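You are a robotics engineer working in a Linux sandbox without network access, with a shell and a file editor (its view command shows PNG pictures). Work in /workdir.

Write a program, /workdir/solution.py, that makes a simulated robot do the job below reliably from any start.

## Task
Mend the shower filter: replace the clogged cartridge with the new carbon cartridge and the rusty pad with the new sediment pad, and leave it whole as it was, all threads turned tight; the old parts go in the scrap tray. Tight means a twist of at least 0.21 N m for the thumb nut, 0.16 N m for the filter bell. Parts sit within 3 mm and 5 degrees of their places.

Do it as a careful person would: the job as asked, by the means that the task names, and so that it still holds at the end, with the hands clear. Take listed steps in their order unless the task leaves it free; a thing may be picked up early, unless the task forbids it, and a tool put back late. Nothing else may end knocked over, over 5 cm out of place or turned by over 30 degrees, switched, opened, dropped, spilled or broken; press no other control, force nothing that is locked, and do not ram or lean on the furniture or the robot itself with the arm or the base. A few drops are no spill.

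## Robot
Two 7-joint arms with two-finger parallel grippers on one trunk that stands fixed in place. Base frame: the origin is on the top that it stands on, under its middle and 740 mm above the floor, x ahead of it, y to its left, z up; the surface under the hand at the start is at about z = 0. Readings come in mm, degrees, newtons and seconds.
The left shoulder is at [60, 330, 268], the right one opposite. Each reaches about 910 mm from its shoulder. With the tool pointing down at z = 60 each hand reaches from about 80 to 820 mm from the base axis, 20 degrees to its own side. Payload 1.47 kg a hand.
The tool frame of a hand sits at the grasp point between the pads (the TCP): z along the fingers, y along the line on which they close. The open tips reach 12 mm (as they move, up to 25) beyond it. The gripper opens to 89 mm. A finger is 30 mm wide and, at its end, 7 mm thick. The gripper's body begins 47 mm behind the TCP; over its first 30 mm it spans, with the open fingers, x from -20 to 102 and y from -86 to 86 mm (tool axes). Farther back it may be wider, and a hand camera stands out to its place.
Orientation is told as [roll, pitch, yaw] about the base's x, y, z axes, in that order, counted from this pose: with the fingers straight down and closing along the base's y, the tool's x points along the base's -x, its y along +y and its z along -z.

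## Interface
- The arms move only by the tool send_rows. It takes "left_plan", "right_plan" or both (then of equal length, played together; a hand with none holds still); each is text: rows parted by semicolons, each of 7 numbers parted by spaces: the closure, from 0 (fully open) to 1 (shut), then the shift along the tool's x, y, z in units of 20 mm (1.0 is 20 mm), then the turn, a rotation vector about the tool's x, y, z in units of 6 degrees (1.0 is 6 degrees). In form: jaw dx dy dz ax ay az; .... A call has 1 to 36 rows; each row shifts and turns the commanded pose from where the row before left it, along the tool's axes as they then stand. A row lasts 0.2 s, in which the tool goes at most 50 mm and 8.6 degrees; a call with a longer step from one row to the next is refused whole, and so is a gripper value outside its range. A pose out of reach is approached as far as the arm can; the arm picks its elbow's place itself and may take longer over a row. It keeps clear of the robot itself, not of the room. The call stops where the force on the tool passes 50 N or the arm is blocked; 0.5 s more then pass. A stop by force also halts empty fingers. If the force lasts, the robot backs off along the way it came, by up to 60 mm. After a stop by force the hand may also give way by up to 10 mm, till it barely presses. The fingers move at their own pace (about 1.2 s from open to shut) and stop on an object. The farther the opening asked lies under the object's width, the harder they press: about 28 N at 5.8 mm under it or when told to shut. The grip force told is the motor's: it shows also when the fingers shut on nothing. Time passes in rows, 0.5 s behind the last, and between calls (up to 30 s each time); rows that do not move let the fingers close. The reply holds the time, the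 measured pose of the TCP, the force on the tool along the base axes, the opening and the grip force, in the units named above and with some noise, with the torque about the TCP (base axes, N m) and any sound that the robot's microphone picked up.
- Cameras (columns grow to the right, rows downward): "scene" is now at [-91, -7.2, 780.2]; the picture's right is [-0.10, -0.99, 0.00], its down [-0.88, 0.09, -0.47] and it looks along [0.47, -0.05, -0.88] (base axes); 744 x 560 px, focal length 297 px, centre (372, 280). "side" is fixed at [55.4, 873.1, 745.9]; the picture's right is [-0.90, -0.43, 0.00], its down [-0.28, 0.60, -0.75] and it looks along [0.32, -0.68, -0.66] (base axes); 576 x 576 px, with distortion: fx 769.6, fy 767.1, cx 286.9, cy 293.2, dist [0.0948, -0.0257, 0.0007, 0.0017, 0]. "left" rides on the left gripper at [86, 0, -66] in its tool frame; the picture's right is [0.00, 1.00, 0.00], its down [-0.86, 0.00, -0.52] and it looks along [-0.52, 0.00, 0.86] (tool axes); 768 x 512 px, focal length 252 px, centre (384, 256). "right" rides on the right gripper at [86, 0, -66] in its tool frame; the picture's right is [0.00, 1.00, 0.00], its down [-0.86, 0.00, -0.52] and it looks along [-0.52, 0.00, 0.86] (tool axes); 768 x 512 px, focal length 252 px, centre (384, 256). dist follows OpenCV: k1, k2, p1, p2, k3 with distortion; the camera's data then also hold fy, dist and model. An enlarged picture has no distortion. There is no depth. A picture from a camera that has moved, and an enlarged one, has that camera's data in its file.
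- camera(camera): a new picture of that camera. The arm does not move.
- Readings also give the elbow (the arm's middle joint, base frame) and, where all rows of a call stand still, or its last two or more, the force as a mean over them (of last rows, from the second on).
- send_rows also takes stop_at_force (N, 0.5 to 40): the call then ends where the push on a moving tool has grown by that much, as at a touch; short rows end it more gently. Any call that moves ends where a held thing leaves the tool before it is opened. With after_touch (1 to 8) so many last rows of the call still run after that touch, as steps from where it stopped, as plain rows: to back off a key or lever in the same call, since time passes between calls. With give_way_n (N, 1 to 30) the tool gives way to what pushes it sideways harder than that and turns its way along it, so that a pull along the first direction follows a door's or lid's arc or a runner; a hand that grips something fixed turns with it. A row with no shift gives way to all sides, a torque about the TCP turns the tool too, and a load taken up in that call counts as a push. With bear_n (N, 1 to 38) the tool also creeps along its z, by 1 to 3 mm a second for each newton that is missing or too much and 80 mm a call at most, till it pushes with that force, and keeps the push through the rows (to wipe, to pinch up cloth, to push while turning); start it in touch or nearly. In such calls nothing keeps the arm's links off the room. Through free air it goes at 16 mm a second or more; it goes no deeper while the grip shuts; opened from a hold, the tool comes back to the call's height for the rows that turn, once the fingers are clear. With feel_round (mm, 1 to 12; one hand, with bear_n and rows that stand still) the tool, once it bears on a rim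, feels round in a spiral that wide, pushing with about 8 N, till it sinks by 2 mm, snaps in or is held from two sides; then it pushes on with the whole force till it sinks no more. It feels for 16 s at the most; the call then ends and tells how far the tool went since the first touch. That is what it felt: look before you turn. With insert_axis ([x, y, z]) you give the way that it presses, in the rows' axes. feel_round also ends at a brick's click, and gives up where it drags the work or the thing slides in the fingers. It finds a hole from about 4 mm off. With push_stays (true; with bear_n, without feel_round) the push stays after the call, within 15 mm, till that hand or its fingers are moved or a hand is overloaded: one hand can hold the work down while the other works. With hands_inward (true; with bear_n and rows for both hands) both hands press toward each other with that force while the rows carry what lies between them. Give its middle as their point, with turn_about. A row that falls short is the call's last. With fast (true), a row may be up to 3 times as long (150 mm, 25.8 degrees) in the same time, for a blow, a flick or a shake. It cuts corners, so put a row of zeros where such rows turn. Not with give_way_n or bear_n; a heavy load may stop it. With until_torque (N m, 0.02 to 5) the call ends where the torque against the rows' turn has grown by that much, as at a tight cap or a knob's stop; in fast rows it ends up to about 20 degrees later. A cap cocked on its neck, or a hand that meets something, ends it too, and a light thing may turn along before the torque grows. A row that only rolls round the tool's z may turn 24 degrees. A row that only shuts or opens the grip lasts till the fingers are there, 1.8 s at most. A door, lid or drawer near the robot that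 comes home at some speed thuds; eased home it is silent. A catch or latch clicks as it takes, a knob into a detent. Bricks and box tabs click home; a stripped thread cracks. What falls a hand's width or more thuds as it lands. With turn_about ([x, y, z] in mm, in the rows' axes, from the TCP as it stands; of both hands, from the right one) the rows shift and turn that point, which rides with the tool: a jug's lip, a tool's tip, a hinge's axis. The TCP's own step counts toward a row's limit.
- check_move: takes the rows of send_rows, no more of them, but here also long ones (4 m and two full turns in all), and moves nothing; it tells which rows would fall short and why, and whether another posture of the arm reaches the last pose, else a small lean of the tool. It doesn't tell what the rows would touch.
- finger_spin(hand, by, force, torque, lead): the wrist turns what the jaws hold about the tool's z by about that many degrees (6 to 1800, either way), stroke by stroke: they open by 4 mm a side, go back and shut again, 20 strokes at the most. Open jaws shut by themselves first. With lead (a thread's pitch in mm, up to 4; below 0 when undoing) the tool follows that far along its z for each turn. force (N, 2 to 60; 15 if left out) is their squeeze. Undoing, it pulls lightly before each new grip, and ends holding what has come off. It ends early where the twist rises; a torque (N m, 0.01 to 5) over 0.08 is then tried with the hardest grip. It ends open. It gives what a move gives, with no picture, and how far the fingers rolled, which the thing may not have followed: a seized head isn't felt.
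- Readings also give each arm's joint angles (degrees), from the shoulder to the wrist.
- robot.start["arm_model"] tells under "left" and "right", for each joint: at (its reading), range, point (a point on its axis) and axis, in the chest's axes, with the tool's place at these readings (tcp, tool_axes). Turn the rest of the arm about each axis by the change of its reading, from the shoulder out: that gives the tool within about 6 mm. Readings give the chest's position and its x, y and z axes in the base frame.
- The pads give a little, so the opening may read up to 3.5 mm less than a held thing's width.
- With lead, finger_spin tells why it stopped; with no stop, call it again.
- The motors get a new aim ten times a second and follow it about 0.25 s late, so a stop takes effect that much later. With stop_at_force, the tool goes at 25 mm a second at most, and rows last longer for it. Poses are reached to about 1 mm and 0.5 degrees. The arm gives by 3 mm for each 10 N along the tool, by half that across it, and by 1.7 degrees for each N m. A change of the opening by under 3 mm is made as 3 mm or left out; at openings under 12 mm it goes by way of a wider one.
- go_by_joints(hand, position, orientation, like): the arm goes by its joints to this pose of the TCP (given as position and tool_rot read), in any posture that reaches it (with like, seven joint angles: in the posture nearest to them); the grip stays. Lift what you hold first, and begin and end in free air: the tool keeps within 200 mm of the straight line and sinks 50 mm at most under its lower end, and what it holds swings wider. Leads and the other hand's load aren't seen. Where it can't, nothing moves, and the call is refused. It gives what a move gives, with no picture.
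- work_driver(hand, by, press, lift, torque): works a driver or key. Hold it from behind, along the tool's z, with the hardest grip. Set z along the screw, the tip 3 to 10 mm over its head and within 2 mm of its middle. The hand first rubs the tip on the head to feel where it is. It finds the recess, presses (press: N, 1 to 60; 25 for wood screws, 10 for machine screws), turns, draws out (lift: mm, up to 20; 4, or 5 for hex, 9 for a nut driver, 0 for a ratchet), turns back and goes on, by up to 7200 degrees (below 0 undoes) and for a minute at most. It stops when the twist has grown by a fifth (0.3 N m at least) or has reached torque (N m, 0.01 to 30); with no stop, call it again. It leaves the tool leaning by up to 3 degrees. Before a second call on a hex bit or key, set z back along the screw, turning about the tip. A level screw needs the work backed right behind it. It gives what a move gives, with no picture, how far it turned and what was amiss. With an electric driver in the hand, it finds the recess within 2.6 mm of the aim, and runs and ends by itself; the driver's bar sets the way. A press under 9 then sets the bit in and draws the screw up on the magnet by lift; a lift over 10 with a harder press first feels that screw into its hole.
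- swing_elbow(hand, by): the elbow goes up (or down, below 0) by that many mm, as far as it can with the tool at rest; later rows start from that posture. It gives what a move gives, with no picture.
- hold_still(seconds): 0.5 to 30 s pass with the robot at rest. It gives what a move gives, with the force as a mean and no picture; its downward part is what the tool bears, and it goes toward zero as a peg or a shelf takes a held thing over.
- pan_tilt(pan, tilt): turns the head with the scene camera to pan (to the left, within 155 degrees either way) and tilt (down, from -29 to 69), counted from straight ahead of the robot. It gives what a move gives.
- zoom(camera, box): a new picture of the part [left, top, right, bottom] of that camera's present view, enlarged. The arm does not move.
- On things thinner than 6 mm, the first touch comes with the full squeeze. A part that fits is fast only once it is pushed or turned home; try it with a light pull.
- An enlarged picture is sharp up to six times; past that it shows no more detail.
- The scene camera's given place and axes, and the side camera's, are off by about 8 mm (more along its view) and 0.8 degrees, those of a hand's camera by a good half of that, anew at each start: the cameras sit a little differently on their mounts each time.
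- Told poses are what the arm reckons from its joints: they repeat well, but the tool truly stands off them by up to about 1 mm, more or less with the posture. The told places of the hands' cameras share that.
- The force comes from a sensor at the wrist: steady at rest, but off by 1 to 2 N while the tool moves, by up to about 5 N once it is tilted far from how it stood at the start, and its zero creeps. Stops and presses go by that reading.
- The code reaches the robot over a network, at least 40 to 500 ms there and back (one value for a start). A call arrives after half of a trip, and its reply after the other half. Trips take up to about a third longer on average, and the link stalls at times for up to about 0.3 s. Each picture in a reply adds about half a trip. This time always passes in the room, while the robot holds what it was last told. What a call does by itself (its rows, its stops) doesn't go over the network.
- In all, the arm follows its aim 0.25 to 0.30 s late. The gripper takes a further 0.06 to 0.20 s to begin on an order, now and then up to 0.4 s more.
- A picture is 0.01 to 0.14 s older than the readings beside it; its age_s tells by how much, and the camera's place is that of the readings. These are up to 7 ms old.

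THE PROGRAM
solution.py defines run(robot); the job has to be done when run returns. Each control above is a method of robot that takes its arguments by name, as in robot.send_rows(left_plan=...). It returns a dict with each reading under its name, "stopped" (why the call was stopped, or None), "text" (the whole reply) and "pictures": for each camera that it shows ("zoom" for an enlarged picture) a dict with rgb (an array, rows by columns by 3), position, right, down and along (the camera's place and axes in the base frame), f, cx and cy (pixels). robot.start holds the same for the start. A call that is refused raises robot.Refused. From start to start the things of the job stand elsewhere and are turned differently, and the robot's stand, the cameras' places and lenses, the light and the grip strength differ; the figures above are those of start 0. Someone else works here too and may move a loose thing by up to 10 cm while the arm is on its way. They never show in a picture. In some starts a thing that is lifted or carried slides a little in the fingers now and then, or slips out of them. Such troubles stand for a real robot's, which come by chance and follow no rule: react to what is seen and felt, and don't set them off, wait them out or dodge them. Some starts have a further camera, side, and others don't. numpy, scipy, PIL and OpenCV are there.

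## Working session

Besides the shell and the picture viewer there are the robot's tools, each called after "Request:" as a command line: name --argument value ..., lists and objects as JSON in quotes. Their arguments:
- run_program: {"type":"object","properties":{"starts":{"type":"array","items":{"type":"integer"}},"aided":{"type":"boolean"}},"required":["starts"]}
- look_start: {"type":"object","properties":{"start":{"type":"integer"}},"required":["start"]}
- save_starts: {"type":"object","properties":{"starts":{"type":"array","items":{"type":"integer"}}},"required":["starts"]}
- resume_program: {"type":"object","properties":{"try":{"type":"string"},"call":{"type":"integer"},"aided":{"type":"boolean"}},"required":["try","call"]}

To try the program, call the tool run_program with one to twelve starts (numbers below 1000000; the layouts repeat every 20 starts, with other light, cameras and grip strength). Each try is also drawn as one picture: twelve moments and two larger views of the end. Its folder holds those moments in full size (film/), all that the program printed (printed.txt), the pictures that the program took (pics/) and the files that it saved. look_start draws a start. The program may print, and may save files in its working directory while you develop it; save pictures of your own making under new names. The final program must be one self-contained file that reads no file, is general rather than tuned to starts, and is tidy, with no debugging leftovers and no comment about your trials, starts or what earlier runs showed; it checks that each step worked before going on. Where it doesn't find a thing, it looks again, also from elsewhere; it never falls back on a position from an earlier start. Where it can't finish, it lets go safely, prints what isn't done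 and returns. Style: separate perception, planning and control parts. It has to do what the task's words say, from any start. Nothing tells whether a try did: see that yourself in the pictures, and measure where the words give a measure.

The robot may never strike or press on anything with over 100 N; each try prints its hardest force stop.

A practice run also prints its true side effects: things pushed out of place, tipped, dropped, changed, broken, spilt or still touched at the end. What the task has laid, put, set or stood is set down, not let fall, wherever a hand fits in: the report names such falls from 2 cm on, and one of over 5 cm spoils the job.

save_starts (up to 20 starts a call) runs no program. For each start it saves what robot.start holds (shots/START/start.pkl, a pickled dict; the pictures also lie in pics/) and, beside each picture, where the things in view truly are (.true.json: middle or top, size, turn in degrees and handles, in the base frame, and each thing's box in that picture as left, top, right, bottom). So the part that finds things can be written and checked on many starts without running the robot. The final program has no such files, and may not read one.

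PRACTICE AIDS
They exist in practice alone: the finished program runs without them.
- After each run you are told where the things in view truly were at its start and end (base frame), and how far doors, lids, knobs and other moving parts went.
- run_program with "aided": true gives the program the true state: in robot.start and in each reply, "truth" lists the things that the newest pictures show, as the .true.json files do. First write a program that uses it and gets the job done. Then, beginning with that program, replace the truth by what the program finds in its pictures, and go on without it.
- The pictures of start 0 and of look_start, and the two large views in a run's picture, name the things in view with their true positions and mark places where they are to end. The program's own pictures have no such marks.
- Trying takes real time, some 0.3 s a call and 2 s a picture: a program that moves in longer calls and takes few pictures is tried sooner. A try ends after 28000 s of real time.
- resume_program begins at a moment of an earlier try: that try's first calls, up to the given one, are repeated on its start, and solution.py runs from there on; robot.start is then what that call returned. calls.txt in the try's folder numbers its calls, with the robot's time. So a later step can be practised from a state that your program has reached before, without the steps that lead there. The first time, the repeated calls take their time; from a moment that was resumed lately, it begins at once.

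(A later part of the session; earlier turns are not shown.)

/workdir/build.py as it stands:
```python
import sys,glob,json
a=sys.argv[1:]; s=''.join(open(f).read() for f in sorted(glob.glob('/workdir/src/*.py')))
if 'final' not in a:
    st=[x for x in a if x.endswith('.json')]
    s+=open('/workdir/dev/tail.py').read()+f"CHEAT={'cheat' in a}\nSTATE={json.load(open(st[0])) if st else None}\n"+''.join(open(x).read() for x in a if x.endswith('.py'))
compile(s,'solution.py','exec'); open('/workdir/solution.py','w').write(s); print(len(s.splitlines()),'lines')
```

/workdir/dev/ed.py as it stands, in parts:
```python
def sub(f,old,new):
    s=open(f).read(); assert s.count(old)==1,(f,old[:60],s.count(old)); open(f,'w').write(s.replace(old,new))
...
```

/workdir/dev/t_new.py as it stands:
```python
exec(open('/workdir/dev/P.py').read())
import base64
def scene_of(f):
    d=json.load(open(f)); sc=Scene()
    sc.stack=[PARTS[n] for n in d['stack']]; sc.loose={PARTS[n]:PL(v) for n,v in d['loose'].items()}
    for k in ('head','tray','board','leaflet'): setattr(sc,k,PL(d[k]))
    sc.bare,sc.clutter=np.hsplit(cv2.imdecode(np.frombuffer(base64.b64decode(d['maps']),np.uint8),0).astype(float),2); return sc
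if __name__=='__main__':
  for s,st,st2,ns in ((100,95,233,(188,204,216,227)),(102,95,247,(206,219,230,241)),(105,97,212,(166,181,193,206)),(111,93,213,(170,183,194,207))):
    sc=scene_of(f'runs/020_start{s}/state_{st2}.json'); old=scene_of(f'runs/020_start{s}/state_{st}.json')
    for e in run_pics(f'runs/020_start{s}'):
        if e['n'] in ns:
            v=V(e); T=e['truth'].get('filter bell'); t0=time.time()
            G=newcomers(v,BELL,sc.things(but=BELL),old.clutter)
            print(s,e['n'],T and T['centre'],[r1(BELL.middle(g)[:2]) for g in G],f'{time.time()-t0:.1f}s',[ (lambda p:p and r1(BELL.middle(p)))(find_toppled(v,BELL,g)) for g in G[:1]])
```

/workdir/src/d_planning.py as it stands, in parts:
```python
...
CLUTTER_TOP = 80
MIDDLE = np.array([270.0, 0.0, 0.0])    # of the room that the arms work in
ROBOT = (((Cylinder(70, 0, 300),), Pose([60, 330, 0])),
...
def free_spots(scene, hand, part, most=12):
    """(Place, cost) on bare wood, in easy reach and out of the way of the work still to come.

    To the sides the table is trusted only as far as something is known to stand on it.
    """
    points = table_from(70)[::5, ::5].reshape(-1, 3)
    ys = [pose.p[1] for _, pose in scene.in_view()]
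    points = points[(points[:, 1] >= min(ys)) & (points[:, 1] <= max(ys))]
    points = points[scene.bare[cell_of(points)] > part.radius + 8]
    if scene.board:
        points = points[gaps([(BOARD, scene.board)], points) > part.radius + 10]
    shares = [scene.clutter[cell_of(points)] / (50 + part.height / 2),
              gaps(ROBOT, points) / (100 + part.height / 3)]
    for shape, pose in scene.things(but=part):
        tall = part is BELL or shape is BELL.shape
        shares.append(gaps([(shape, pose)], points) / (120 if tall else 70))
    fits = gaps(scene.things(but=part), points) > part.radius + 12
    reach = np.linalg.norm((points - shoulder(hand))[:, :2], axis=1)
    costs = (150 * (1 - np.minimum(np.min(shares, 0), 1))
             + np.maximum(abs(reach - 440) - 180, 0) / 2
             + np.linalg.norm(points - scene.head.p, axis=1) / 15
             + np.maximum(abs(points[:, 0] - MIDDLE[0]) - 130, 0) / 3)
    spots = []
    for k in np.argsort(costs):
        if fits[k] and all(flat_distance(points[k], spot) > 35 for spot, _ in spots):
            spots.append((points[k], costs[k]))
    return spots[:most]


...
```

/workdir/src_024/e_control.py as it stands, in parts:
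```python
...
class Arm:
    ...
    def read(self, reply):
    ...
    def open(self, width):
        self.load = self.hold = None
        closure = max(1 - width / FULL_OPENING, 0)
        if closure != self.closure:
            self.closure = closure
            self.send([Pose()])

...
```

```bash
cd /workdir && cat src/a_geometry.py src/b_things.py src/e_control.py
```

```text
"""Mend the shower filter.

The file has five parts: geometry, the things of the job, perception, planning
and control, and last the job itself. Lengths are in mm, angles in degrees.
"""
import contextlib
import functools
import itertools
import math
import re
from dataclasses import dataclass, replace

import cv2
import numpy as np
from scipy import ndimage
from scipy.spatial.transform import Rotation

# =============================================================================
# Geometry
# =============================================================================

UP = np.array([0.0, 0.0, 1.0])
TOOL_DOWN = np.diag([-1.0, 1.0, -1.0])


def turn(vector):
    """Rotation matrix of a rotation vector in degrees."""
    return Rotation.from_rotvec(np.array(vector, float), degrees=True).as_matrix()


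def turn_vector(matrix):
    return Rotation.from_matrix(matrix).as_rotvec(degrees=True)


def swing(start, end):
    """The least rotation that takes one unit vector to another."""
    axis = np.cross(start, end)
    size = np.linalg.norm(axis)
    return turn(axis / size * angle(start, end)) if size > 1e-9 else np.eye(3)


def angle(a, b):
    return math.degrees(math.acos(np.clip(np.dot(a, b), -1, 1)))


def bearing(vector):
    return math.degrees(math.atan2(vector[1], vector[0]))


def heading(degrees):
    return np.array([math.cos(math.radians(degrees)), math.sin(math.radians(degrees)), 0.0])


def circle(radius, count=36):
    return radius * np.array([heading(360 * k / count) for k in range(count)])


def wrap(degrees):
    return (degrees + 180) % 360 - 180


def flat_distance(a, b):
    return math.hypot(a[0] - b[0], a[1] - b[1])


class Pose:
    """A place p and axes R (as columns)."""

    def __init__(self, p=(0, 0, 0), R=None):
        self.p = np.array(p, float)
        self.R = np.eye(3) if R is None else np.array(R, float)

    def __matmul__(self, other):
        return Pose(self.p + self.R @ other.p, self.R @ other.R)

    def __call__(self, points):
        return np.asarray(points, float) @ self.R.T + self.p

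    def inverse(self):
        return Pose(-self.R.T @ self.p, self.R.T)

    def local(self, points):
        return (np.asarray(points, float) - self.p) @ self.R

    def moved(self, shift):
        return Pose(self.p + shift, self.R)

    def raised(self, height):
        return self.moved(UP * height)

    def at_height(self, z):
        return Pose([self.p[0], self.p[1], z], self.R)

    def nudged(self, change):
        """Shifted and turned in its own axes by six numbers."""
        return self @ Pose(change[:3], turn(change[3:]))

    @property
    def axis(self):
        return self.R[:, 2]

    @property
    def yaw(self):
        return bearing(self.R[:, 0])

    @property
    def tilt(self):
        return min(angle(self.axis, UP), angle(self.axis, -UP))


def upright(x, y, z=0.0, yaw=0.0):
    return Pose([x, y, z], turn([0, 0, yaw]))


def tool_down(point, azimuth):
    """The tool pointing down, with its camera toward the azimuth."""
    return Pose(point, turn([0, 0, azimuth - 180]) @ TOOL_DOWN)


# =============================================================================
# The things of the job
# =============================================================================


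@dataclass(frozen=True)
class Cylinder:
    """A cylinder on the z axis. `seen` names the edges that show in pictures."""
    radius: float
    foot: float
    top: float
    seen: str = "top foot side"

    def edges(self, eye):
        """Points on its edges as seen from the eye, and their tangents."""
        edges = []
        for name, z in (("top", self.top), ("foot", self.foot)):
            if name in self.seen:
                a = np.linspace(0, 2 * np.pi, int(24 + 2 * self.radius), endpoint=False)
                ring = np.c_[np.cos(a), np.sin(a), 0 * a]
                edges.append((ring * self.radius + UP * z, np.cross(UP, ring)))
        distance = math.hypot(eye[0], eye[1])
        if "side" in self.seen and distance > 1.2 * self.radius:
            line = np.outer(np.arange(self.foot + 1.5, self.top - 1, 3), UP)
            aside = math.degrees(math.acos(self.radius / distance))
            for way in (bearing(eye) - aside, bearing(eye) + aside):
                edges.append((line + self.radius * heading(way), 0 * line + UP))
        return edges

    def hides(self, points, eye):
        ray = eye - points
        rise = np.where(abs(ray[:, 2]) < 1e-6, 1e-6, ray[:, 2])
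        ends = (np.array([[self.foot + 0.2], [self.top - 0.2]]) - points[:, 2]) / rise
        first, last = np.maximum(ends.min(0), 0), np.minimum(ends.max(0), 1)
        along = -(points[:, :2] * ray[:, :2]).sum(1) / ((ray[:, :2] ** 2).sum(1) + 1e-9)
        nearest = points[:, :2] + np.clip(along, first, last)[:, None] * ray[:, :2]
        return (first < last) & (np.hypot(*nearest.T) < self.radius - 0.05)

    def gap(self, points):
        aside = np.hypot(points[:, 0], points[:, 1]) - self.radius
        return np.maximum(aside, np.maximum(points[:, 2] - self.top, self.foot - points[:, 2]))


@dataclass(frozen=True)
class Box:
    """A box about the z axis, hollow if it has a wall. Its top or its silhouette shows."""
    half_x: float
    half_y: float
    foot: float
    top: float
    seen: str = "top"
    wall: float = 0.0

    def edges(self, eye):
        edges = []
        for side in range(4 if self.seen else 0):
            out, half = (self.half_y, self.half_x) if side % 2 else (self.half_x, self.half_y)
            normal, tangent = heading(90 * side), heading(90 * side + 90)
            z = self.foot if self.seen == "silhouette" and eye @ normal > out else self.top
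            line = np.outer(np.linspace(-0.85, 0.85, 26) * half, tangent)
            edges.append((line + out * normal + UP * z, 0 * line + tangent))
        return edges

    def hides(self, points, eye):
        return np.zeros(len(points), bool)

    def gap(self, points):
        aside = np.maximum(abs(points[:, 0]) - self.half_x, abs(points[:, 1]) - self.half_y)
        if self.wall:
            aside = np.maximum(aside, -aside - self.wall)
        return np.maximum(aside, points[:, 2] - self.top)


def lifted(shape, height, **changes):
    return tuple(replace(solid, foot=solid.foot + height, top=solid.top + height, **changes)
                 for solid in shape)


@dataclass(frozen=True)
class Colour:
    """Log ratios to the table's wood: red to green, blue to green, and brightness."""
    mean: tuple
    spread: tuple

    def likeness(self, tones):
        return np.exp(-0.5 * (((tones - self.mean) / self.spread) ** 2).sum(-1))


WOOD = Colour((0.02, -0.065, -0.1), (0.07, 0.085, 0.5))
WHITE = Colour((-0.09, 0.15, 0.33), (0.06, 0.06, 0.2))
PAPER = Colour((-0.08, 0.13, 0.05), (0.06, 0.06, 0.25))
GREY = Colour((-0.1, 0.17, -0.15), (0.06, 0.07, 0.4))
BLUE = Colour((-0.5, 0.6, -0.35), (0.22, 0.22, 0.4))
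TEAL = Colour((-0.58, 0.12, -0.05), (0.22, 0.12, 0.4))
ORANGE = Colour((0.42, -0.42, -0.3), (0.18, 0.25, 0.4))
TAN = Colour((0.04, -0.11, -0.3), (0.06, 0.09, 0.2))
RED = Colour((0.8, 0.15, -0.8), (0.35, 0.15, 0.6))


@dataclass(frozen=True, eq=False)
class Part:
    """A round part of the filter. Its frame is at the middle of its foot, z up its axis."""
    name: str
    shape: tuple
    colour: Colour
    face: tuple          # inner radius, outer radius and height of its coloured upper face
    seat: float          # height of its foot in the whole filter
    height: float
    width: float         # across the place where it is gripped
    tips: float          # height of the finger tips over its foot when gripped
    pitch: float = 0.0   # of its thread
    thread: float = 0.0  # how far over the seat its foot meets the thread
    tight: float = 0.0   # the least twist, in N m

    @property
    def radius(self):
        return max(solid.radius for solid in self.shape)

    def middle(self, pose):
        return pose(UP * self.height / 2)

    def lowest(self, pose):
        return (self.middle(pose)[2] - self.height / 2 * abs(pose.axis[2])
                - self.radius * math.hypot(*pose.axis[:2]))


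def disc(name, colour, height, seat):
    shape = (Cylinder(24.9, 0.7, height - 0.7), Cylinder(6.6, 0.7, height - 0.7, "top foot"))
    return Part(name, shape, colour, (7, 25, height), seat, height, width=50, tips=2.5)


def cartridge(name, colour):
    shape = (Cylinder(24.9, 0.8, 5.4, "top foot"), Cylinder(24.3, 6.4, 36, "foot side"),
             Cylinder(24.9, 36.6, 41.3, "top foot"), Cylinder(6.6, 0.7, 41.3, "top"))
    return Part(name, shape, colour, (7, 25, 42), seat=46, height=42, width=50, tips=21)


OLD_CARTRIDGE = cartridge("clogged cartridge", TAN)
NEW_CARTRIDGE = cartridge("new carbon cartridge", BLUE)
RING = disc("mineral ring", TEAL, height=16, seat=88)
OLD_PAD = disc("rusty pad", ORANGE, height=12, seat=104)
NEW_PAD = disc("new sediment pad", WHITE, height=12, seat=104)
NUT = Part("thumb nut", (Cylinder(14.6, 0.7, 13.3), Cylinder(4.4, 0.7, 13.5, "top")),
           GREY, (4.6, 14.5, 14), seat=116, height=14, width=29, tips=3,
           pitch=1.25, thread=11, tight=0.21)
BELL = Part("filter bell",
            (Cylinder(34, 0, 12, ""), Cylinder(31.5, 12, 101, ""),
             Cylinder(32.5, 101, 103.8, "top foot"), Cylinder(16.7, 108, 128.8, "top side"),
             Cylinder(14.75, 128.8, 131, "top")),
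            WHITE, (0, 32, 106), seat=36, height=131, width=33.5, tips=115.5,
            pitch=2.5, thread=7.5, tight=0.16)

STEM_TOP = 128.0
BASE = (Box(58.6, 40.9, 0, 8), Box(66, 12, 0, 34, ""), Cylinder(35, 8, 46, ""))
STEM = (Cylinder(6, 46, 113, "side"), Cylinder(4, 113, 127, "side"),
        Cylinder(3, 127, STEM_TOP, "top"))
TRAY_FLOOR = 4.0
TRAY = (Box(79, 59, 5, 29.5, "silhouette", wall=4),)
BOARD_TOP = 8.0
BOARD = (Box(45, 85, 0, BOARD_TOP),)
LEAFLET = (Box(148.5, 210, -150, 0),)
LEAFLET_FACE = Pose(R=turn([0, -63, 0])) @ Pose([148.5, 0, 0])


def filter_shape(parts):
    """The head with these parts on it. Discs have play on the stem, so they only hide."""
    if BELL in parts:
        return BASE + lifted(BELL.shape, BELL.seat)
    shape = BASE + STEM
    for part in parts:
        shape += lifted(part.shape, part.seat, **({} if part.pitch else {"seen": ""}))
    return shape


# =============================================================================
# Control
# =============================================================================


class Mishap(Exception):
    """A step did not work; it can be tried again."""


class OutOfReach(Mishap):
    """The arm at work cannot get there."""


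class Arm:
    """One arm with its gripper and camera."""

    MOST_ROWS = 36
    PARKED = ([250, 600, 440], 30, [40, -55, -42, 101, -39, 120, 20])
    READY = ([300, 100, 400], -44, [44, -20, 0, 108, 0, 91, 0])

    def __init__(self, robot, hand):
        self.robot, self.hand = robot, hand
        self.closure = 0.0
        self.load = self.hold = None    # the part in the fingers, and its pose in the tool's axes
        self.mount = self.wood = None
        self.camera = self.picture = None
        self.read(robot.start)

    # ---- readings

    def call(self, control, **arguments):
        try:
            return getattr(self.robot, control)(**arguments)
        except self.robot.Refused as refusal:
            raise Mishap(f"the robot refused: {refusal}") from refusal

    def read(self, reply):
        def reading(name):
            return reply[f"{self.hand}_{name}"]

        rotation = Rotation.from_euler("xyz", reading("tool_rot"), degrees=True)
        self.pose = Pose(reading("position"), rotation.as_matrix() @ TOOL_DOWN)
        self.opening = reading("grip_width")
        self.torque = reading("ft_torque")[2]

    @property
    def load_pose(self):
        return self.pose @ self.hold

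    def holds(self, part):
        return -4.5 < self.opening - part.width < 4

    def look(self):
        """The camera's whole picture."""
        self.send([Pose()])
        self.picture = self.call("camera", camera=self.hand)["pictures"][self.hand]
        self.camera = self.pose.inverse() @ picture_pose(self.picture)
        view = View(self.picture, self.mount or Pose(), self.wood)
        self.wood = view.wood
        return view

    def zoom(self, points, margin):
        """An enlarged picture of the points and so many mm round them."""
        size = np.array(self.picture["rgb"].shape[1::-1])
        local = (self.pose @ self.camera @ (self.mount or Pose())).local(np.atleast_2d(points))
        scales = self.picture["f"] / np.maximum(local[:, 2:], 20)
        pixels = [self.picture["cx"], self.picture["cy"]] + local[:, :2] * scales
        low, high = (pixels - margin * scales).min(0), (pixels + margin * scales).max(0)
        box = size * np.clip(max((high - low) / size), 1 / 6, 1)
        corner = np.clip((low + high - box) / 2, 0, size - box)
        reply = self.call("zoom", camera=self.hand, box=[int(v) for v in (*corner, *(corner + box))])
        return View(reply["pictures"]["zoom"], self.mount or Pose(), self.wood)

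    # ---- rows

    def plan(self, steps):
        rows = ([self.closure, *(step.p / 20), *(turn_vector(step.R) / 6)] for step in steps)
        return {f"{self.hand}_plan": ";".join(" ".join(f"{v:.4f}" for v in row) for row in rows)}

    def steps(self, poses):
        return [before.inverse() @ after for before, after in zip([self.pose] + poses, poses)]

    def send(self, steps, **options):
        """Play steps in the tool's axes; True if the robot stopped them."""
        for first in range(0, len(steps), self.MOST_ROWS):
            reply = self.call("send_rows", **self.plan(steps[first:first + self.MOST_ROWS]),
                              **options)
            self.read(reply)
            if self.load and not self.holds(self.load):
                raise Mishap(f"the {self.load.name} left the fingers")
            if reply["stopped"]:
                return True
            if any("out of reach" in key for key in reply):
                raise OutOfReach("the arm fell short")
        return False

    def reaches(self, poses):
        """How many of the poses the arm would reach, one after the other."""
        reply = self.call("check_move", **self.plan(self.steps(poses)))
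        short = re.search(r"\d+", reply.get(f"{self.hand} hand would fall short", ""))
        return int(short.group()) - 1 if short else len(poses)

    def can_follow(self, corners):
        poses = [pose for start, end in zip([self.pose] + corners, corners)
                 for pose in path(self.hand, start, end, stride=400, twist=60)]
        return self.reaches(poses) == len(poses)

    # ---- moves

    def move(self, end):
        """A move through free air."""
        if are_close(self.pose, end, 2, 1):
            return
        if self.send(self.steps(path(self.hand, self.pose, end))):
            raise Mishap("the hand was stopped on its way")

    def feel_to(self, end, stride=5.0, force=4.0):
        """A slow move that ends at a touch; True if it did."""
        return self.send(self.steps(path(self.hand, self.pose, end, stride)), stop_at_force=force)

    def settle(self, end):
        """Take out what a move has left of its error, and come to rest."""
        for _ in range(3):
            if are_close(self.pose, end, 0.6, 0.35):
                break
            self.send(self.steps(path(self.hand, self.pose, end)) + [Pose()])

    def roll(self, degrees, pitch=0.0, step=23.0, **options):
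        """Roll about the tool's z, following a thread; True if the robot stopped it."""
        count = math.ceil(abs(degrees) / step)
        by = degrees / count
        return self.send([Pose(UP * pitch * by / 360, turn(UP * by))] * count, **options)

    def roll_to(self, end):
        degrees = roll_of(self.hand, self.pose) - roll_of(self.hand, end)
        if abs(degrees) > 5 and self.roll(degrees):
            raise Mishap("the hand was stopped as it turned")
        self.settle(end)

    def go_by_joints(self, posture):
        (x, y, z), facing, joints = posture
        side = SIDE[self.hand]
        self.read(self.call("go_by_joints", hand=self.hand, position=[x, side * y, z],
                            orientation=[0, 0, wrap(side * facing - 180)], like=joints))

    def rise(self, height, force=None):
        """Go up, by feel if a force is given; where the arm falls short, inward as well."""
        for inward in (0, 50):
            end = self.pose.moved(inward * heading(bearing(MIDDLE - self.pose.p)))
            with contextlib.suppress(OutOfReach):
                if self.pose.p[2] > height - 2:
                    return
                if not force and not inward:
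                    self.move(end.at_height(height))
                elif self.feel_to(end.at_height(height), force=force or 4):
                    raise Mishap("the hand is held back on its way up")

    # ---- fingers

    def open(self, width):
        self.load = self.hold = None
        closure = max(1 - width / FULL_OPENING, 0)
        if closure != self.closure:
            self.closure = closure
            self.send([Pose()])

    def grip(self, part, pose):
        """Shut the fingers on the part that stands at this pose."""
        self.closure = 1 - (part.width - SQUEEZE) / FULL_OPENING
        self.send([Pose()])
        if not self.holds(part):
            raise Mishap(f"the fingers missed the {part.name}")
        self.load, self.hold = part, self.pose.inverse() @ pose

    # ---- threads

    def pulls_free(self):
        """Whether the held part comes along with a light pull."""
        start = self.pose.p[2]
        for _ in range(3):
            if self.send([Pose(-UP)] * 5, stop_at_force=4):
                break
            if self.pose.p[2] > start + 3.5:
                return True
        return False

    def press_and_roll(self, degrees):
        """Roll slowly while bearing down, so that the loose head keeps its place."""
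        self.roll(degrees, step=2, bear_n=8, give_way_n=2)

    def tighten(self, least, zero):
        """Creep on till the twist has been over the least for some steps; True if it was."""
        twists, steps_over = [0.0, 0.0], 0
        for _ in range(18):
            self.press_and_roll(3)
            twists.append(self.torque - zero)
            steps_over += np.median(twists[-3:]) > least
            if steps_over == 4:
                return True
        return False
```

```bash
cd /workdir && cat src/c_perception.py; cat dev/v_spots.py; cat dev/ed.py
```

```text
# =============================================================================
# Perception
# =============================================================================

CELL = 2.0
TABLE = np.stack(np.meshgrid(np.arange(-60, 520, CELL), np.arange(-520, 620, CELL), [0.0],
                             indexing="ij"), -1)[:, :, 0]

# How firmly a fit holds on to its first guess: x, y, z and the turns about them.
FREE_PART = np.array([0.01, 0.01, 0.01, 0.02, 0.02, 1e3])
LEVEL = np.array([0.01, 0.01, 0.01, 1e4, 1e4, 0.01])
STANDING = np.array([0.01, 0.01, 3.0, 40.0, 40.0, 0.01])
ON_TABLE = np.array([0.01, 0.01, 1e3, 1e4, 1e4, 0.01])
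MOUNT = np.array([0.02, 0.02, 0.02, 1.0, 1.0, 1.0])


def picture_pose(picture):
    axes = np.c_[picture["right"], picture["down"], picture["along"]]
    return Pose(picture["position"], Rotation.from_matrix(axes).as_matrix())


def sample(image, pixels):
    pixels = np.clip(pixels, -9, 9999).astype(np.float32)
    return cv2.remap(image, pixels[..., 0], pixels[..., 1], cv2.INTER_LINEAR,
                     borderMode=cv2.BORDER_REPLICATE)


def table_from(x):
    return TABLE[TABLE[:, 0, 0] >= x]


def cell_of(points):
    index = np.round((points[..., :2] - TABLE[0, 0, :2]) / CELL).astype(int)
    index = np.clip(index, 0, np.array(TABLE.shape[:2]) - 1)
    return index[..., 0], index[..., 1]


class View:
    """A picture, with its camera's told place corrected by the error of the mount."""

    def __init__(self, picture, mount, wood=None):
        self.told = picture_pose(picture)
        self.pose = self.told @ mount
        self.focus = picture["f"]
        self.centre = np.array([picture["cx"], picture["cy"]]) - 0.5
        self.rgb = np.asarray(picture["rgb"], np.float32)[..., :3]
        self.lab = cv2.cvtColor(self.rgb / 255, cv2.COLOR_RGB2Lab) * np.float32([1, 1.5, 1.5])
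        self.smooth = cv2.GaussianBlur(self.lab, (0, 0), 1.0)
        self.wood = self.table_colour() if wood is None else wood
        red, green, blue = np.moveaxis(np.log((self.rgb + 2) / (np.float32(self.wood) + 2)), -1, 0)
        self.tones = np.stack([red - green, blue - green, green], -1)

    def project(self, points, pose=None):
        local = (pose or self.pose).local(points)
        return self.centre + self.focus * local[..., :2] / np.maximum(local[..., 2:], 1)

    def scale(self, points):
        """Pixels for each mm at these points."""
        return self.focus / np.maximum(self.pose.local(points)[..., 2], 1)

    def shows(self, points):
        pixels = self.project(points)
        return ((pixels > 2) & (pixels < np.array(self.rgb.shape[1::-1]) - 3)).all(-1)

    def table_colour(self):
        near = TABLE[(abs(TABLE[..., 0] - 170) < 120) & (abs(TABLE[..., 1]) < 260)][::7]
        return np.median(sample(self.rgb, self.project(near[self.shows(near)])[None])[0], 0)

    def tones_at(self, points):
        return sample(self.tones, self.project(points))

    def likeness(self, colour, points):
        return colour.likeness(self.tones_at(points)) * self.shows(points)

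    def outline(self, shape, pose):
        """A shape's visible edges: own points, pixels, normals in the picture, scales."""
        eye = pose.local(self.pose.p)
        points, tangents = map(np.vstack, zip(*(e for solid in shape for e in solid.edges(eye))))
        hidden = np.any([solid.hides(points, eye) for solid in shape], 0)
        keep = ~hidden & self.shows(pose(points))
        points, tangents = points[keep], tangents[keep]
        pixels = self.project(pose(points))
        along = self.project(pose(points + 0.1 * tangents)) - pixels
        normals = along[:, ::-1] * [-1, 1] / (np.linalg.norm(along, axis=1)[:, None] + 1e-9)
        return points, pixels, normals, self.scale(pose(points))


class Edges:
    """The edges that a view has within some mm of a shape's outline."""

    def __init__(self, view, shape, pose, reach):
        self.view = view
        self.points, pixels, self.normals, self.scales = view.outline(shape, pose)
        self.pixels, self.weights = pixels, np.zeros(len(pixels))
        if len(pixels) == 0:
            return
        width = max(reach * np.median(self.scales), 2.5)
        steps = np.arange(-math.ceil(width) - 1, math.ceil(width) + 1.1, 0.5)
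        lines = pixels[:, None] + steps[:, None] * self.normals[:, None]
        along = self.normals[:, None, ::-1] * [-2, 2]
        profile = sum(sample(view.smooth, lines + k * along) for k in (-1, 0, 1)) / 3
        slope = np.linalg.norm(profile[:, 2:] - profile[:, :-2], axis=2)
        before, here, after = slope[:, :-2], slope[:, 1:-1], slope[:, 2:]
        peaks = (here >= before) & (here > after) & (here > 0.7)
        merit = peaks * np.sqrt(here) * np.exp(-(steps[2:-2] / width) ** 2)
        best = np.arange(len(pixels)), merit.argmax(1)
        bend = np.minimum(before[best] - 2 * here[best] + after[best], -1e-6)
        offset = steps[2:-2][best[1]] + np.clip(0.25 * (before[best] - after[best]) / bend, -1, 1)
        self.pixels = pixels + offset[:, None] * self.normals
        self.weights = peaks[best] * np.minimum(here[best] / 3, 1)

    def misses(self, pose, camera=None):
        """How far, in mm, the outline at this pose lies from the edges."""
        pixels = self.view.project(pose(self.points), camera)
        return ((pixels - self.pixels) * self.normals).sum(1) / self.scales

    def support(self, pose):
        """The share of the outline that lies on an edge."""
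        close = abs(self.misses(pose)) < np.maximum(0.5, 1.2 / self.scales)
        return (close * np.minimum(2 * self.weights, 1)).sum() / max(len(close), 40)


@dataclass
class Fit:
    pose: Pose
    support: float


def solve(misses, weights, stiffness, change, tolerance):
    """Robust Gauss-Newton steps; the stiffness draws the change toward zero."""
    for _ in range(4):
        now = misses(change)
        slopes = np.array([misses(change + d) - now for d in 1e-3 * np.eye(len(change))]) / 1e-3
        trust = weights / (1 + (now / tolerance) ** 2)
        change = change - np.linalg.solve((slopes * trust) @ slopes.T + np.diag(stiffness),
                                          slopes @ (trust * now) + stiffness * change)
    return change


def refine(view, shape, guess, stiffness, reaches=(3, 2, 1.2, 0.8, 0.8)):
    """Draw a shape's outline onto the edges near it."""
    change = np.zeros(6)
    for reach in reaches:
        edges = Edges(view, shape, guess.nudged(change), reach)
        change = solve(lambda c: edges.misses(guess.nudged(c)), edges.weights, stiffness,
                       change, reach / 3)
    pose = guess.nudged(change)
    return Fit(pose, edges.support(pose))


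def align(view, shape, guesses, span, step=1.0):
    """Slide each guess level over the picture to where its outline meets the most edges."""
    size = step * float(view.scale(guesses[0].p))
    blurred = cv2.GaussianBlur(view.lab, (0, 0), max(0.8 * size, 0.8))
    slopes = [cv2.Sobel(blurred, -1, *order) * (max(size, 1) / 8) for order in ((1, 0), (0, 1))]
    line = np.arange(-span, span + 0.1, step)
    shifts = np.stack(np.meshgrid(line, line, [0.0]), -1).reshape(-1, 3)
    fits = []
    for guess in guesses:
        points, _, normals, _ = view.outline(shape, guess)
        if len(points) < 20:
            continue
        few = slice(None, None, 1 + len(points) // 130)
        moved = guess(points[few]) + shifts[:, None]
        across, down = (sample(slope, view.project(moved)) for slope in slopes)
        x, y = normals[few].T[..., None].astype(np.float32)
        strength = np.maximum(np.linalg.norm(across * x + down * y, axis=2)
                              - np.linalg.norm(across * y - down * x, axis=2), 0)
        scores = (strength / (strength + 2) * view.shows(moved)).mean(1)
        fits.append(Fit(guess.moved(shifts[scores.argmax()]), scores.max()))
    return [fit.pose for fit in sorted(fits, key=lambda fit: -fit.support)]


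def best_fit(view, shape, guesses, stiffness, span, step=1.0, tries=3):
    poses = align(view, shape, guesses, span, step)[:tries]
    fits = [refine(view, shape, pose, stiffness) for pose in poses]
    return max(fits, key=lambda fit: fit.support, default=Fit(guesses[0], 0.0))


def is_part(view, part, fit, least):
    """Whether a fit has the least support and the part's hue; a fine fit may be further off hue."""
    inner, outer, height = part.face
    ring = fit.pose(circle((inner + 2 * outer) / 3) + UP * (height - 3))
    hue = np.median(view.tones_at(ring[None])[0], 0)[:2]
    likeness = part.colour.likeness(np.r_[hue, part.colour.mean[2]])
    return fit.support > least and likeness > (0.005 if fit.support > 0.85 else 0.05)


def tipped(part, pose, tilt, ways):
    """The pose tipped about the part's upper face, in so many directions."""
    face = Pose(UP * part.face[2])
    return [pose @ face @ Pose(R=turn(tilt * heading(360 * k / ways))) @ face.inverse()
            for k in range(ways)]


def slipped(part, pose, axis):
    """The pose, and what it may become by sliding down or swinging about the grip's axis."""
    pivot = Pose(pose(UP * (part.tips + part.height) / 2))
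    swung = [pivot @ Pose(R=turn(by * axis)) @ pivot.inverse() @ pose
             for by in (0, -8, 8, -18, 18, -30, 30, -45, 45)]
    return swung + [other.raised(-by) for other in swung[:3] for by in (6, 12, 18)]


def measure_part(view, part, guesses, span, axis=UP, least_tilt=7):
    """The pose of a part near one of the guesses, or None.

    A part that may as well be square to the axis, or on its seat, is taken to be so.
    """
    fit = best_fit(view, part.shape, guesses, FREE_PART, span, tries=9)
    if not is_part(view, part, fit, 0.6):
        return None
    square = Pose(fit.pose(UP * part.height) - axis * part.height,
                  swing(fit.pose.axis, axis) @ fit.pose.R)
    square = refine(view, part.shape, square, LEVEL, (2, 1.2, 0.8))
    if abs(square.pose.p[2] - part.seat) < 2:
        square = refine(view, part.shape, square.pose.at_height(part.seat), ON_TABLE, (2, 1.2, 0.8))
    askew = angle(fit.pose.axis, axis) > least_tilt and square.support < fit.support - 0.05
    return fit.pose if askew else square.pose


def grounded(view, part, pose):
    """The pose drawn along the line of sight till the part touches the table."""
    sight = view.pose.p - part.middle(pose)
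    return pose.moved(-sight * part.lowest(pose) / sight[2])


def find_toppled(view, part, guess):
    """The pose of a part that leans or lies where the guess shows in the view, or None.

    The nut is left out: seen from the side it looks like any grey corner.
    """
    if part is NUT:
        return None
    middle, foot = part.middle(guess), Pose(-UP * part.height / 2)
    guesses = [grounded(view, part, Pose(middle, turn(tilt * heading(way))) @ foot)
               for tilt in (30, 50, 70, 90) for way in range(0, 360, 18)]
    fit = best_fit(view, part.shape, guesses, FREE_PART, 24, 2.0, tries=9)
    return fit.pose if is_part(view, part, fit, 0.76) else None


def measure_head(view, stack, guess):
    """The pose of the head with these parts on it, close to the guess, or None."""
    guesses = [upright(*guess.p[:2], yaw=guess.yaw + by) for by in range(-16, 17, 4)]
    fit = best_fit(view, filter_shape(stack), guesses, STANDING, 8)
    return fit.pose if fit.support > 0.5 else None


def find_head(view, near, span):
    """The head's rough pose, by the outline of its foot plate, or None."""
    guesses = [upright(*near[:2], yaw=yaw) for yaw in range(0, 180, 6)]
    fit = best_fit(view, BASE + (Cylinder(33, 46, 140, ""),), guesses, LEVEL, span, 3.0)
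    return upright(*fit.pose.p[:2], yaw=fit.pose.yaw) if fit.support > 0.5 else None


def calibrate(views, shape, guess):
    """The error of a hand camera's mount, from views of one standing thing, or None."""
    loose = np.array([0.01, 0.01, 0.01, 1.0, 1.0, 0.1])
    heights = [guess.raised(z) for z in (-10, -5, 0, 5, 10)]
    poses = [best_fit(view, shape, heights, loose, 18).pose for view in views]
    change = np.zeros(12)
    for reach in (6, 2, 1.5, 1.2, 0.8, 0.8):
        edges = [Edges(view, shape, pose, min(reach, 2)) for view, pose in zip(views, poses)]

        def misses(c):
            mount, pose = Pose().nudged(c[:6]), guess.nudged(c[6:])
            return np.concatenate([e.misses(pose, e.view.told @ mount) for e in edges])

        weights = np.concatenate([e.weights for e in edges])
        stiffness = np.r_[MOUNT, STANDING * [1, 1, 1e4, 1, 1, 1]]
        change = solve(misses, weights, stiffness, change, reach / 3)
        mount, poses = Pose().nudged(change[:6]), [guess.nudged(change[6:])] * len(views)
        for view in views:
            view.pose = view.told @ mount
    good = np.median([e.support(poses[0]) for e in edges]) > 0.6
    return mount if good else None


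def sightings(view, part, foot, most=4):
    """Places in a wide view where a face of the part's size and colour shows, best first."""
    inner, outer, height = part.face
    radii = np.hypot(*np.mgrid[-24:25, -24:25]) * CELL
    face = (radii > inner + 1) & (radii < outer - 1)
    around = (radii > outer + 3) & (radii < outer + 11)
    hole = radii < inner - 1
    pattern = face / face.sum() - 0.8 * around / around.sum() - 0.25 * hole / max(hole.sum(), 1)
    score = cv2.filter2D(view.likeness(part.colour, TABLE + UP * (foot + height)), -1, pattern)
    peaks = (score == ndimage.maximum_filter(score, int(2 * outer / CELL))) & (score > 0.1)
    return [Pose(p + UP * foot) for p in TABLE[peaks][np.argsort(-score[peaks])]][:most]


def measure_tray(view, guess, span=14):
    guesses = [guess.nudged([0, 0, 0, 0, 0, by]) for by in (0, -4, 4)]
    fit = best_fit(view, TRAY, guesses, ON_TABLE, span, 2.0)
    floor = fit.pose(np.mgrid[-60:61:10, -40:41:10, 15:16].T.reshape(1, -1, 3))
    return fit.pose if fit.support > 0.3 and view.likeness(RED, floor).mean() > 0.25 else None


def find_tray(view):
    """The largest red patch of the tray's size."""
    labels, count = ndimage.label(view.likeness(RED, TABLE + UP * 25) > 0.2)
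    for label in 1 + np.argsort(-np.bincount(labels.ravel())[1:])[:min(count, 3)]:
        middle, sides, yaw = cv2.minAreaRect(TABLE[labels == label][:, :2].astype(np.float32))
        if 135 < max(sides) < 200 and 95 < min(sides) < 150:
            return measure_tray(view, upright(*middle, yaw=yaw + 90 * (sides[0] < sides[1])))
    return None


def find_board(view, near):
    guesses = [upright(*near[:2], yaw=yaw) for yaw in range(-24, 25, 4)]
    fit = best_fit(view, BOARD, guesses, ON_TABLE, 100, 3.0)
    return fit.pose if fit.support > 0.4 else None


def find_leaflet(view):
    """The pose of the leaflet's face: paper inside its outline, none just outside."""
    def grid(xs, ys):
        return LEAFLET_FACE(np.stack(np.meshgrid(xs, ys, [0.0]), -1).reshape(-1, 3))

    inside = np.vstack([grid([-141, -132], np.linspace(-200, 200, 12)),
                        grid(np.linspace(-120, 60, 6), [-203, 203])])
    outside = np.vstack([grid([-156, -170], np.linspace(-200, 200, 12)),
                         grid(np.linspace(-120, 60, 6), [-222, 222])])
    places = table_from(220)[::2, ::4].reshape(-1, 1, 3)
    paper = np.pad(PAPER.likeness(view.tones)[1:-1, 1:-1], 1)
    best = Fit(None, 0.35)
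    for yaw in range(-24, 25, 3):
        within, without = (sample(paper, view.project(places + upright(0, 0, yaw=yaw)(points)))
                           for points in (inside, outside))
        scores = within.mean(1) - without.mean(1)
        if scores.max() > best.support:
            best = Fit(upright(*places[scores.argmax(), 0, :2], yaw=yaw) @ LEAFLET_FACE,
                       scores.max())
    return best.pose


def shadow_of(view, shape, pose):
    """The cells of the table that a thing covers in a view."""
    points = []
    for solid in shape:
        eye = pose.local(view.pose.p)
        points += [edge[0] for z in (solid.foot, solid.top)
                   for edge in replace(solid, top=z, seen="top").edges(eye)]
    rays = pose(np.vstack(points)) - view.pose.p
    ground = view.pose.p - rays * (view.pose.p[2] / np.minimum(rays[:, 2:], -1))
    mask = np.zeros(TABLE.shape[:2], np.uint8)
    cv2.fillConvexPoly(mask, cv2.convexHull(np.stack(cell_of(ground)[::-1], -1)), 1)
    return ndimage.binary_dilation(mask, iterations=8)


def cover(view, things):
    """The cells that show bare wood, and those that show neither it nor one of the things."""
    other = ndimage.binary_opening(view.likeness(WOOD, TABLE) < 0.15, iterations=4)
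    known = np.any([shadow_of(view, shape, pose) for shape, pose in things], 0)
    return ~other, ndimage.binary_opening(other & ~known & view.shows(TABLE), iterations=5)


def map_table(view, things):
    """For each cell, how far it is to the end of the bare wood and to unknown clutter."""
    wood, clutter = cover(view, things)
    return [CELL * ndimage.distance_transform_edt(cells) for cells in (wood, ~clutter)]


def newcomers(view, part, things, clutter, most=3):
    """Places where something of about the part's size has come to lie on the wood."""
    wood, unknown = cover(view, things)
    labels, count = ndimage.label(unknown & (clutter > 6))
    found = []
    for patch in (labels == label for label in range(1, count + 1)):
        if 0.3 < patch.sum() * CELL ** 2 / (2 * part.radius * max(part.height, part.radius)) < 3:
            around = wood[ndimage.binary_dilation(patch, iterations=8) & ~patch].mean()
            ground = TABLE[patch].mean(0)
            middle = ground + (view.pose.p - ground) * part.radius / view.pose.p[2]
            found.append(Fit(Pose(middle - UP * part.height / 2), around))
    return [fit.pose for fit in sorted(found, key=lambda fit: -fit.support)[:most]]


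__name__='x'
exec(open('/workdir/dev/t_new.py').read())
ims=[]
for d in sorted(glob.glob('runs/01[3478]_start1*'))[:20]:
    E=[e for e in run_pics(d) if e['tag'].endswith('begin/survey/look')]
    st=sorted(glob.glob(d+'/state_*.json'),key=lambda f:int(f.split('_')[-1][:-5]))
    if not E or not st: continue
    sc=scene_of(st[0]); v=V(E[0]); sc.bare,sc.clutter=map_table(v,sc.in_view())
    im=sample(v.rgb,v.project(TABLE)).astype(np.uint8)*v.shows(TABLE)[...,None].astype(np.uint8)
    cv2.putText(im,d[-3:],(5,30),0,1,(255,255,0),2)
    for part,col in ((BELL,(255,0,0)),(NUT,(0,255,0)),(RING,(0,255,255))):
        now=tool_down(sc.head.p+UP*200,bearing(sc.head.p-shoulder('left'))); hold=grip_on(part,0,0).inverse()
        T=placings(sc,'left',now,part,hold,ASIDE); p=(T[0]@hold).p; sc.put(part,Pose(p)); i,j=cell_of(p); cv2.circle(im,(int(j),int(i)),int(part.radius/2),col,3)
    ims.append(im)
sheet(ims,4,scale=0.6)
def sub(f,old,new):
    s=open(f).read(); assert s.count(old)==1,(f,old[:60],s.count(old)); open(f,'w').write(s.replace(old,new))
b,c,d,e,f=('/workdir/src/%s.py'%n for n in('b_things','c_perception','d_planning','e_control','f_job'))
a='/workdir/src/a_geometry.py'
```

```bash
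cd /workdir && cat > /tmp/e1.py <<'EOF'
exec(open('/workdir/dev/ed.py').read())
sub(d,"""             + np.maximum(abs(points[:, 0] - MIDDLE[0]) - 130, 0) / 3)""",
"""             + np.maximum(abs(points[:, 0] - MIDDLE[0]) - 110, 0) * 0.8)""")
sub(d,"MIDDLE = np.array([270.0, 0.0, 0.0])","MIDDLE = np.array([290.0, 0.0, 0.0])")
EOF
python /tmp/e1.py && python build.py && python dev/v_spots.py
```

```text
1718 lines
```

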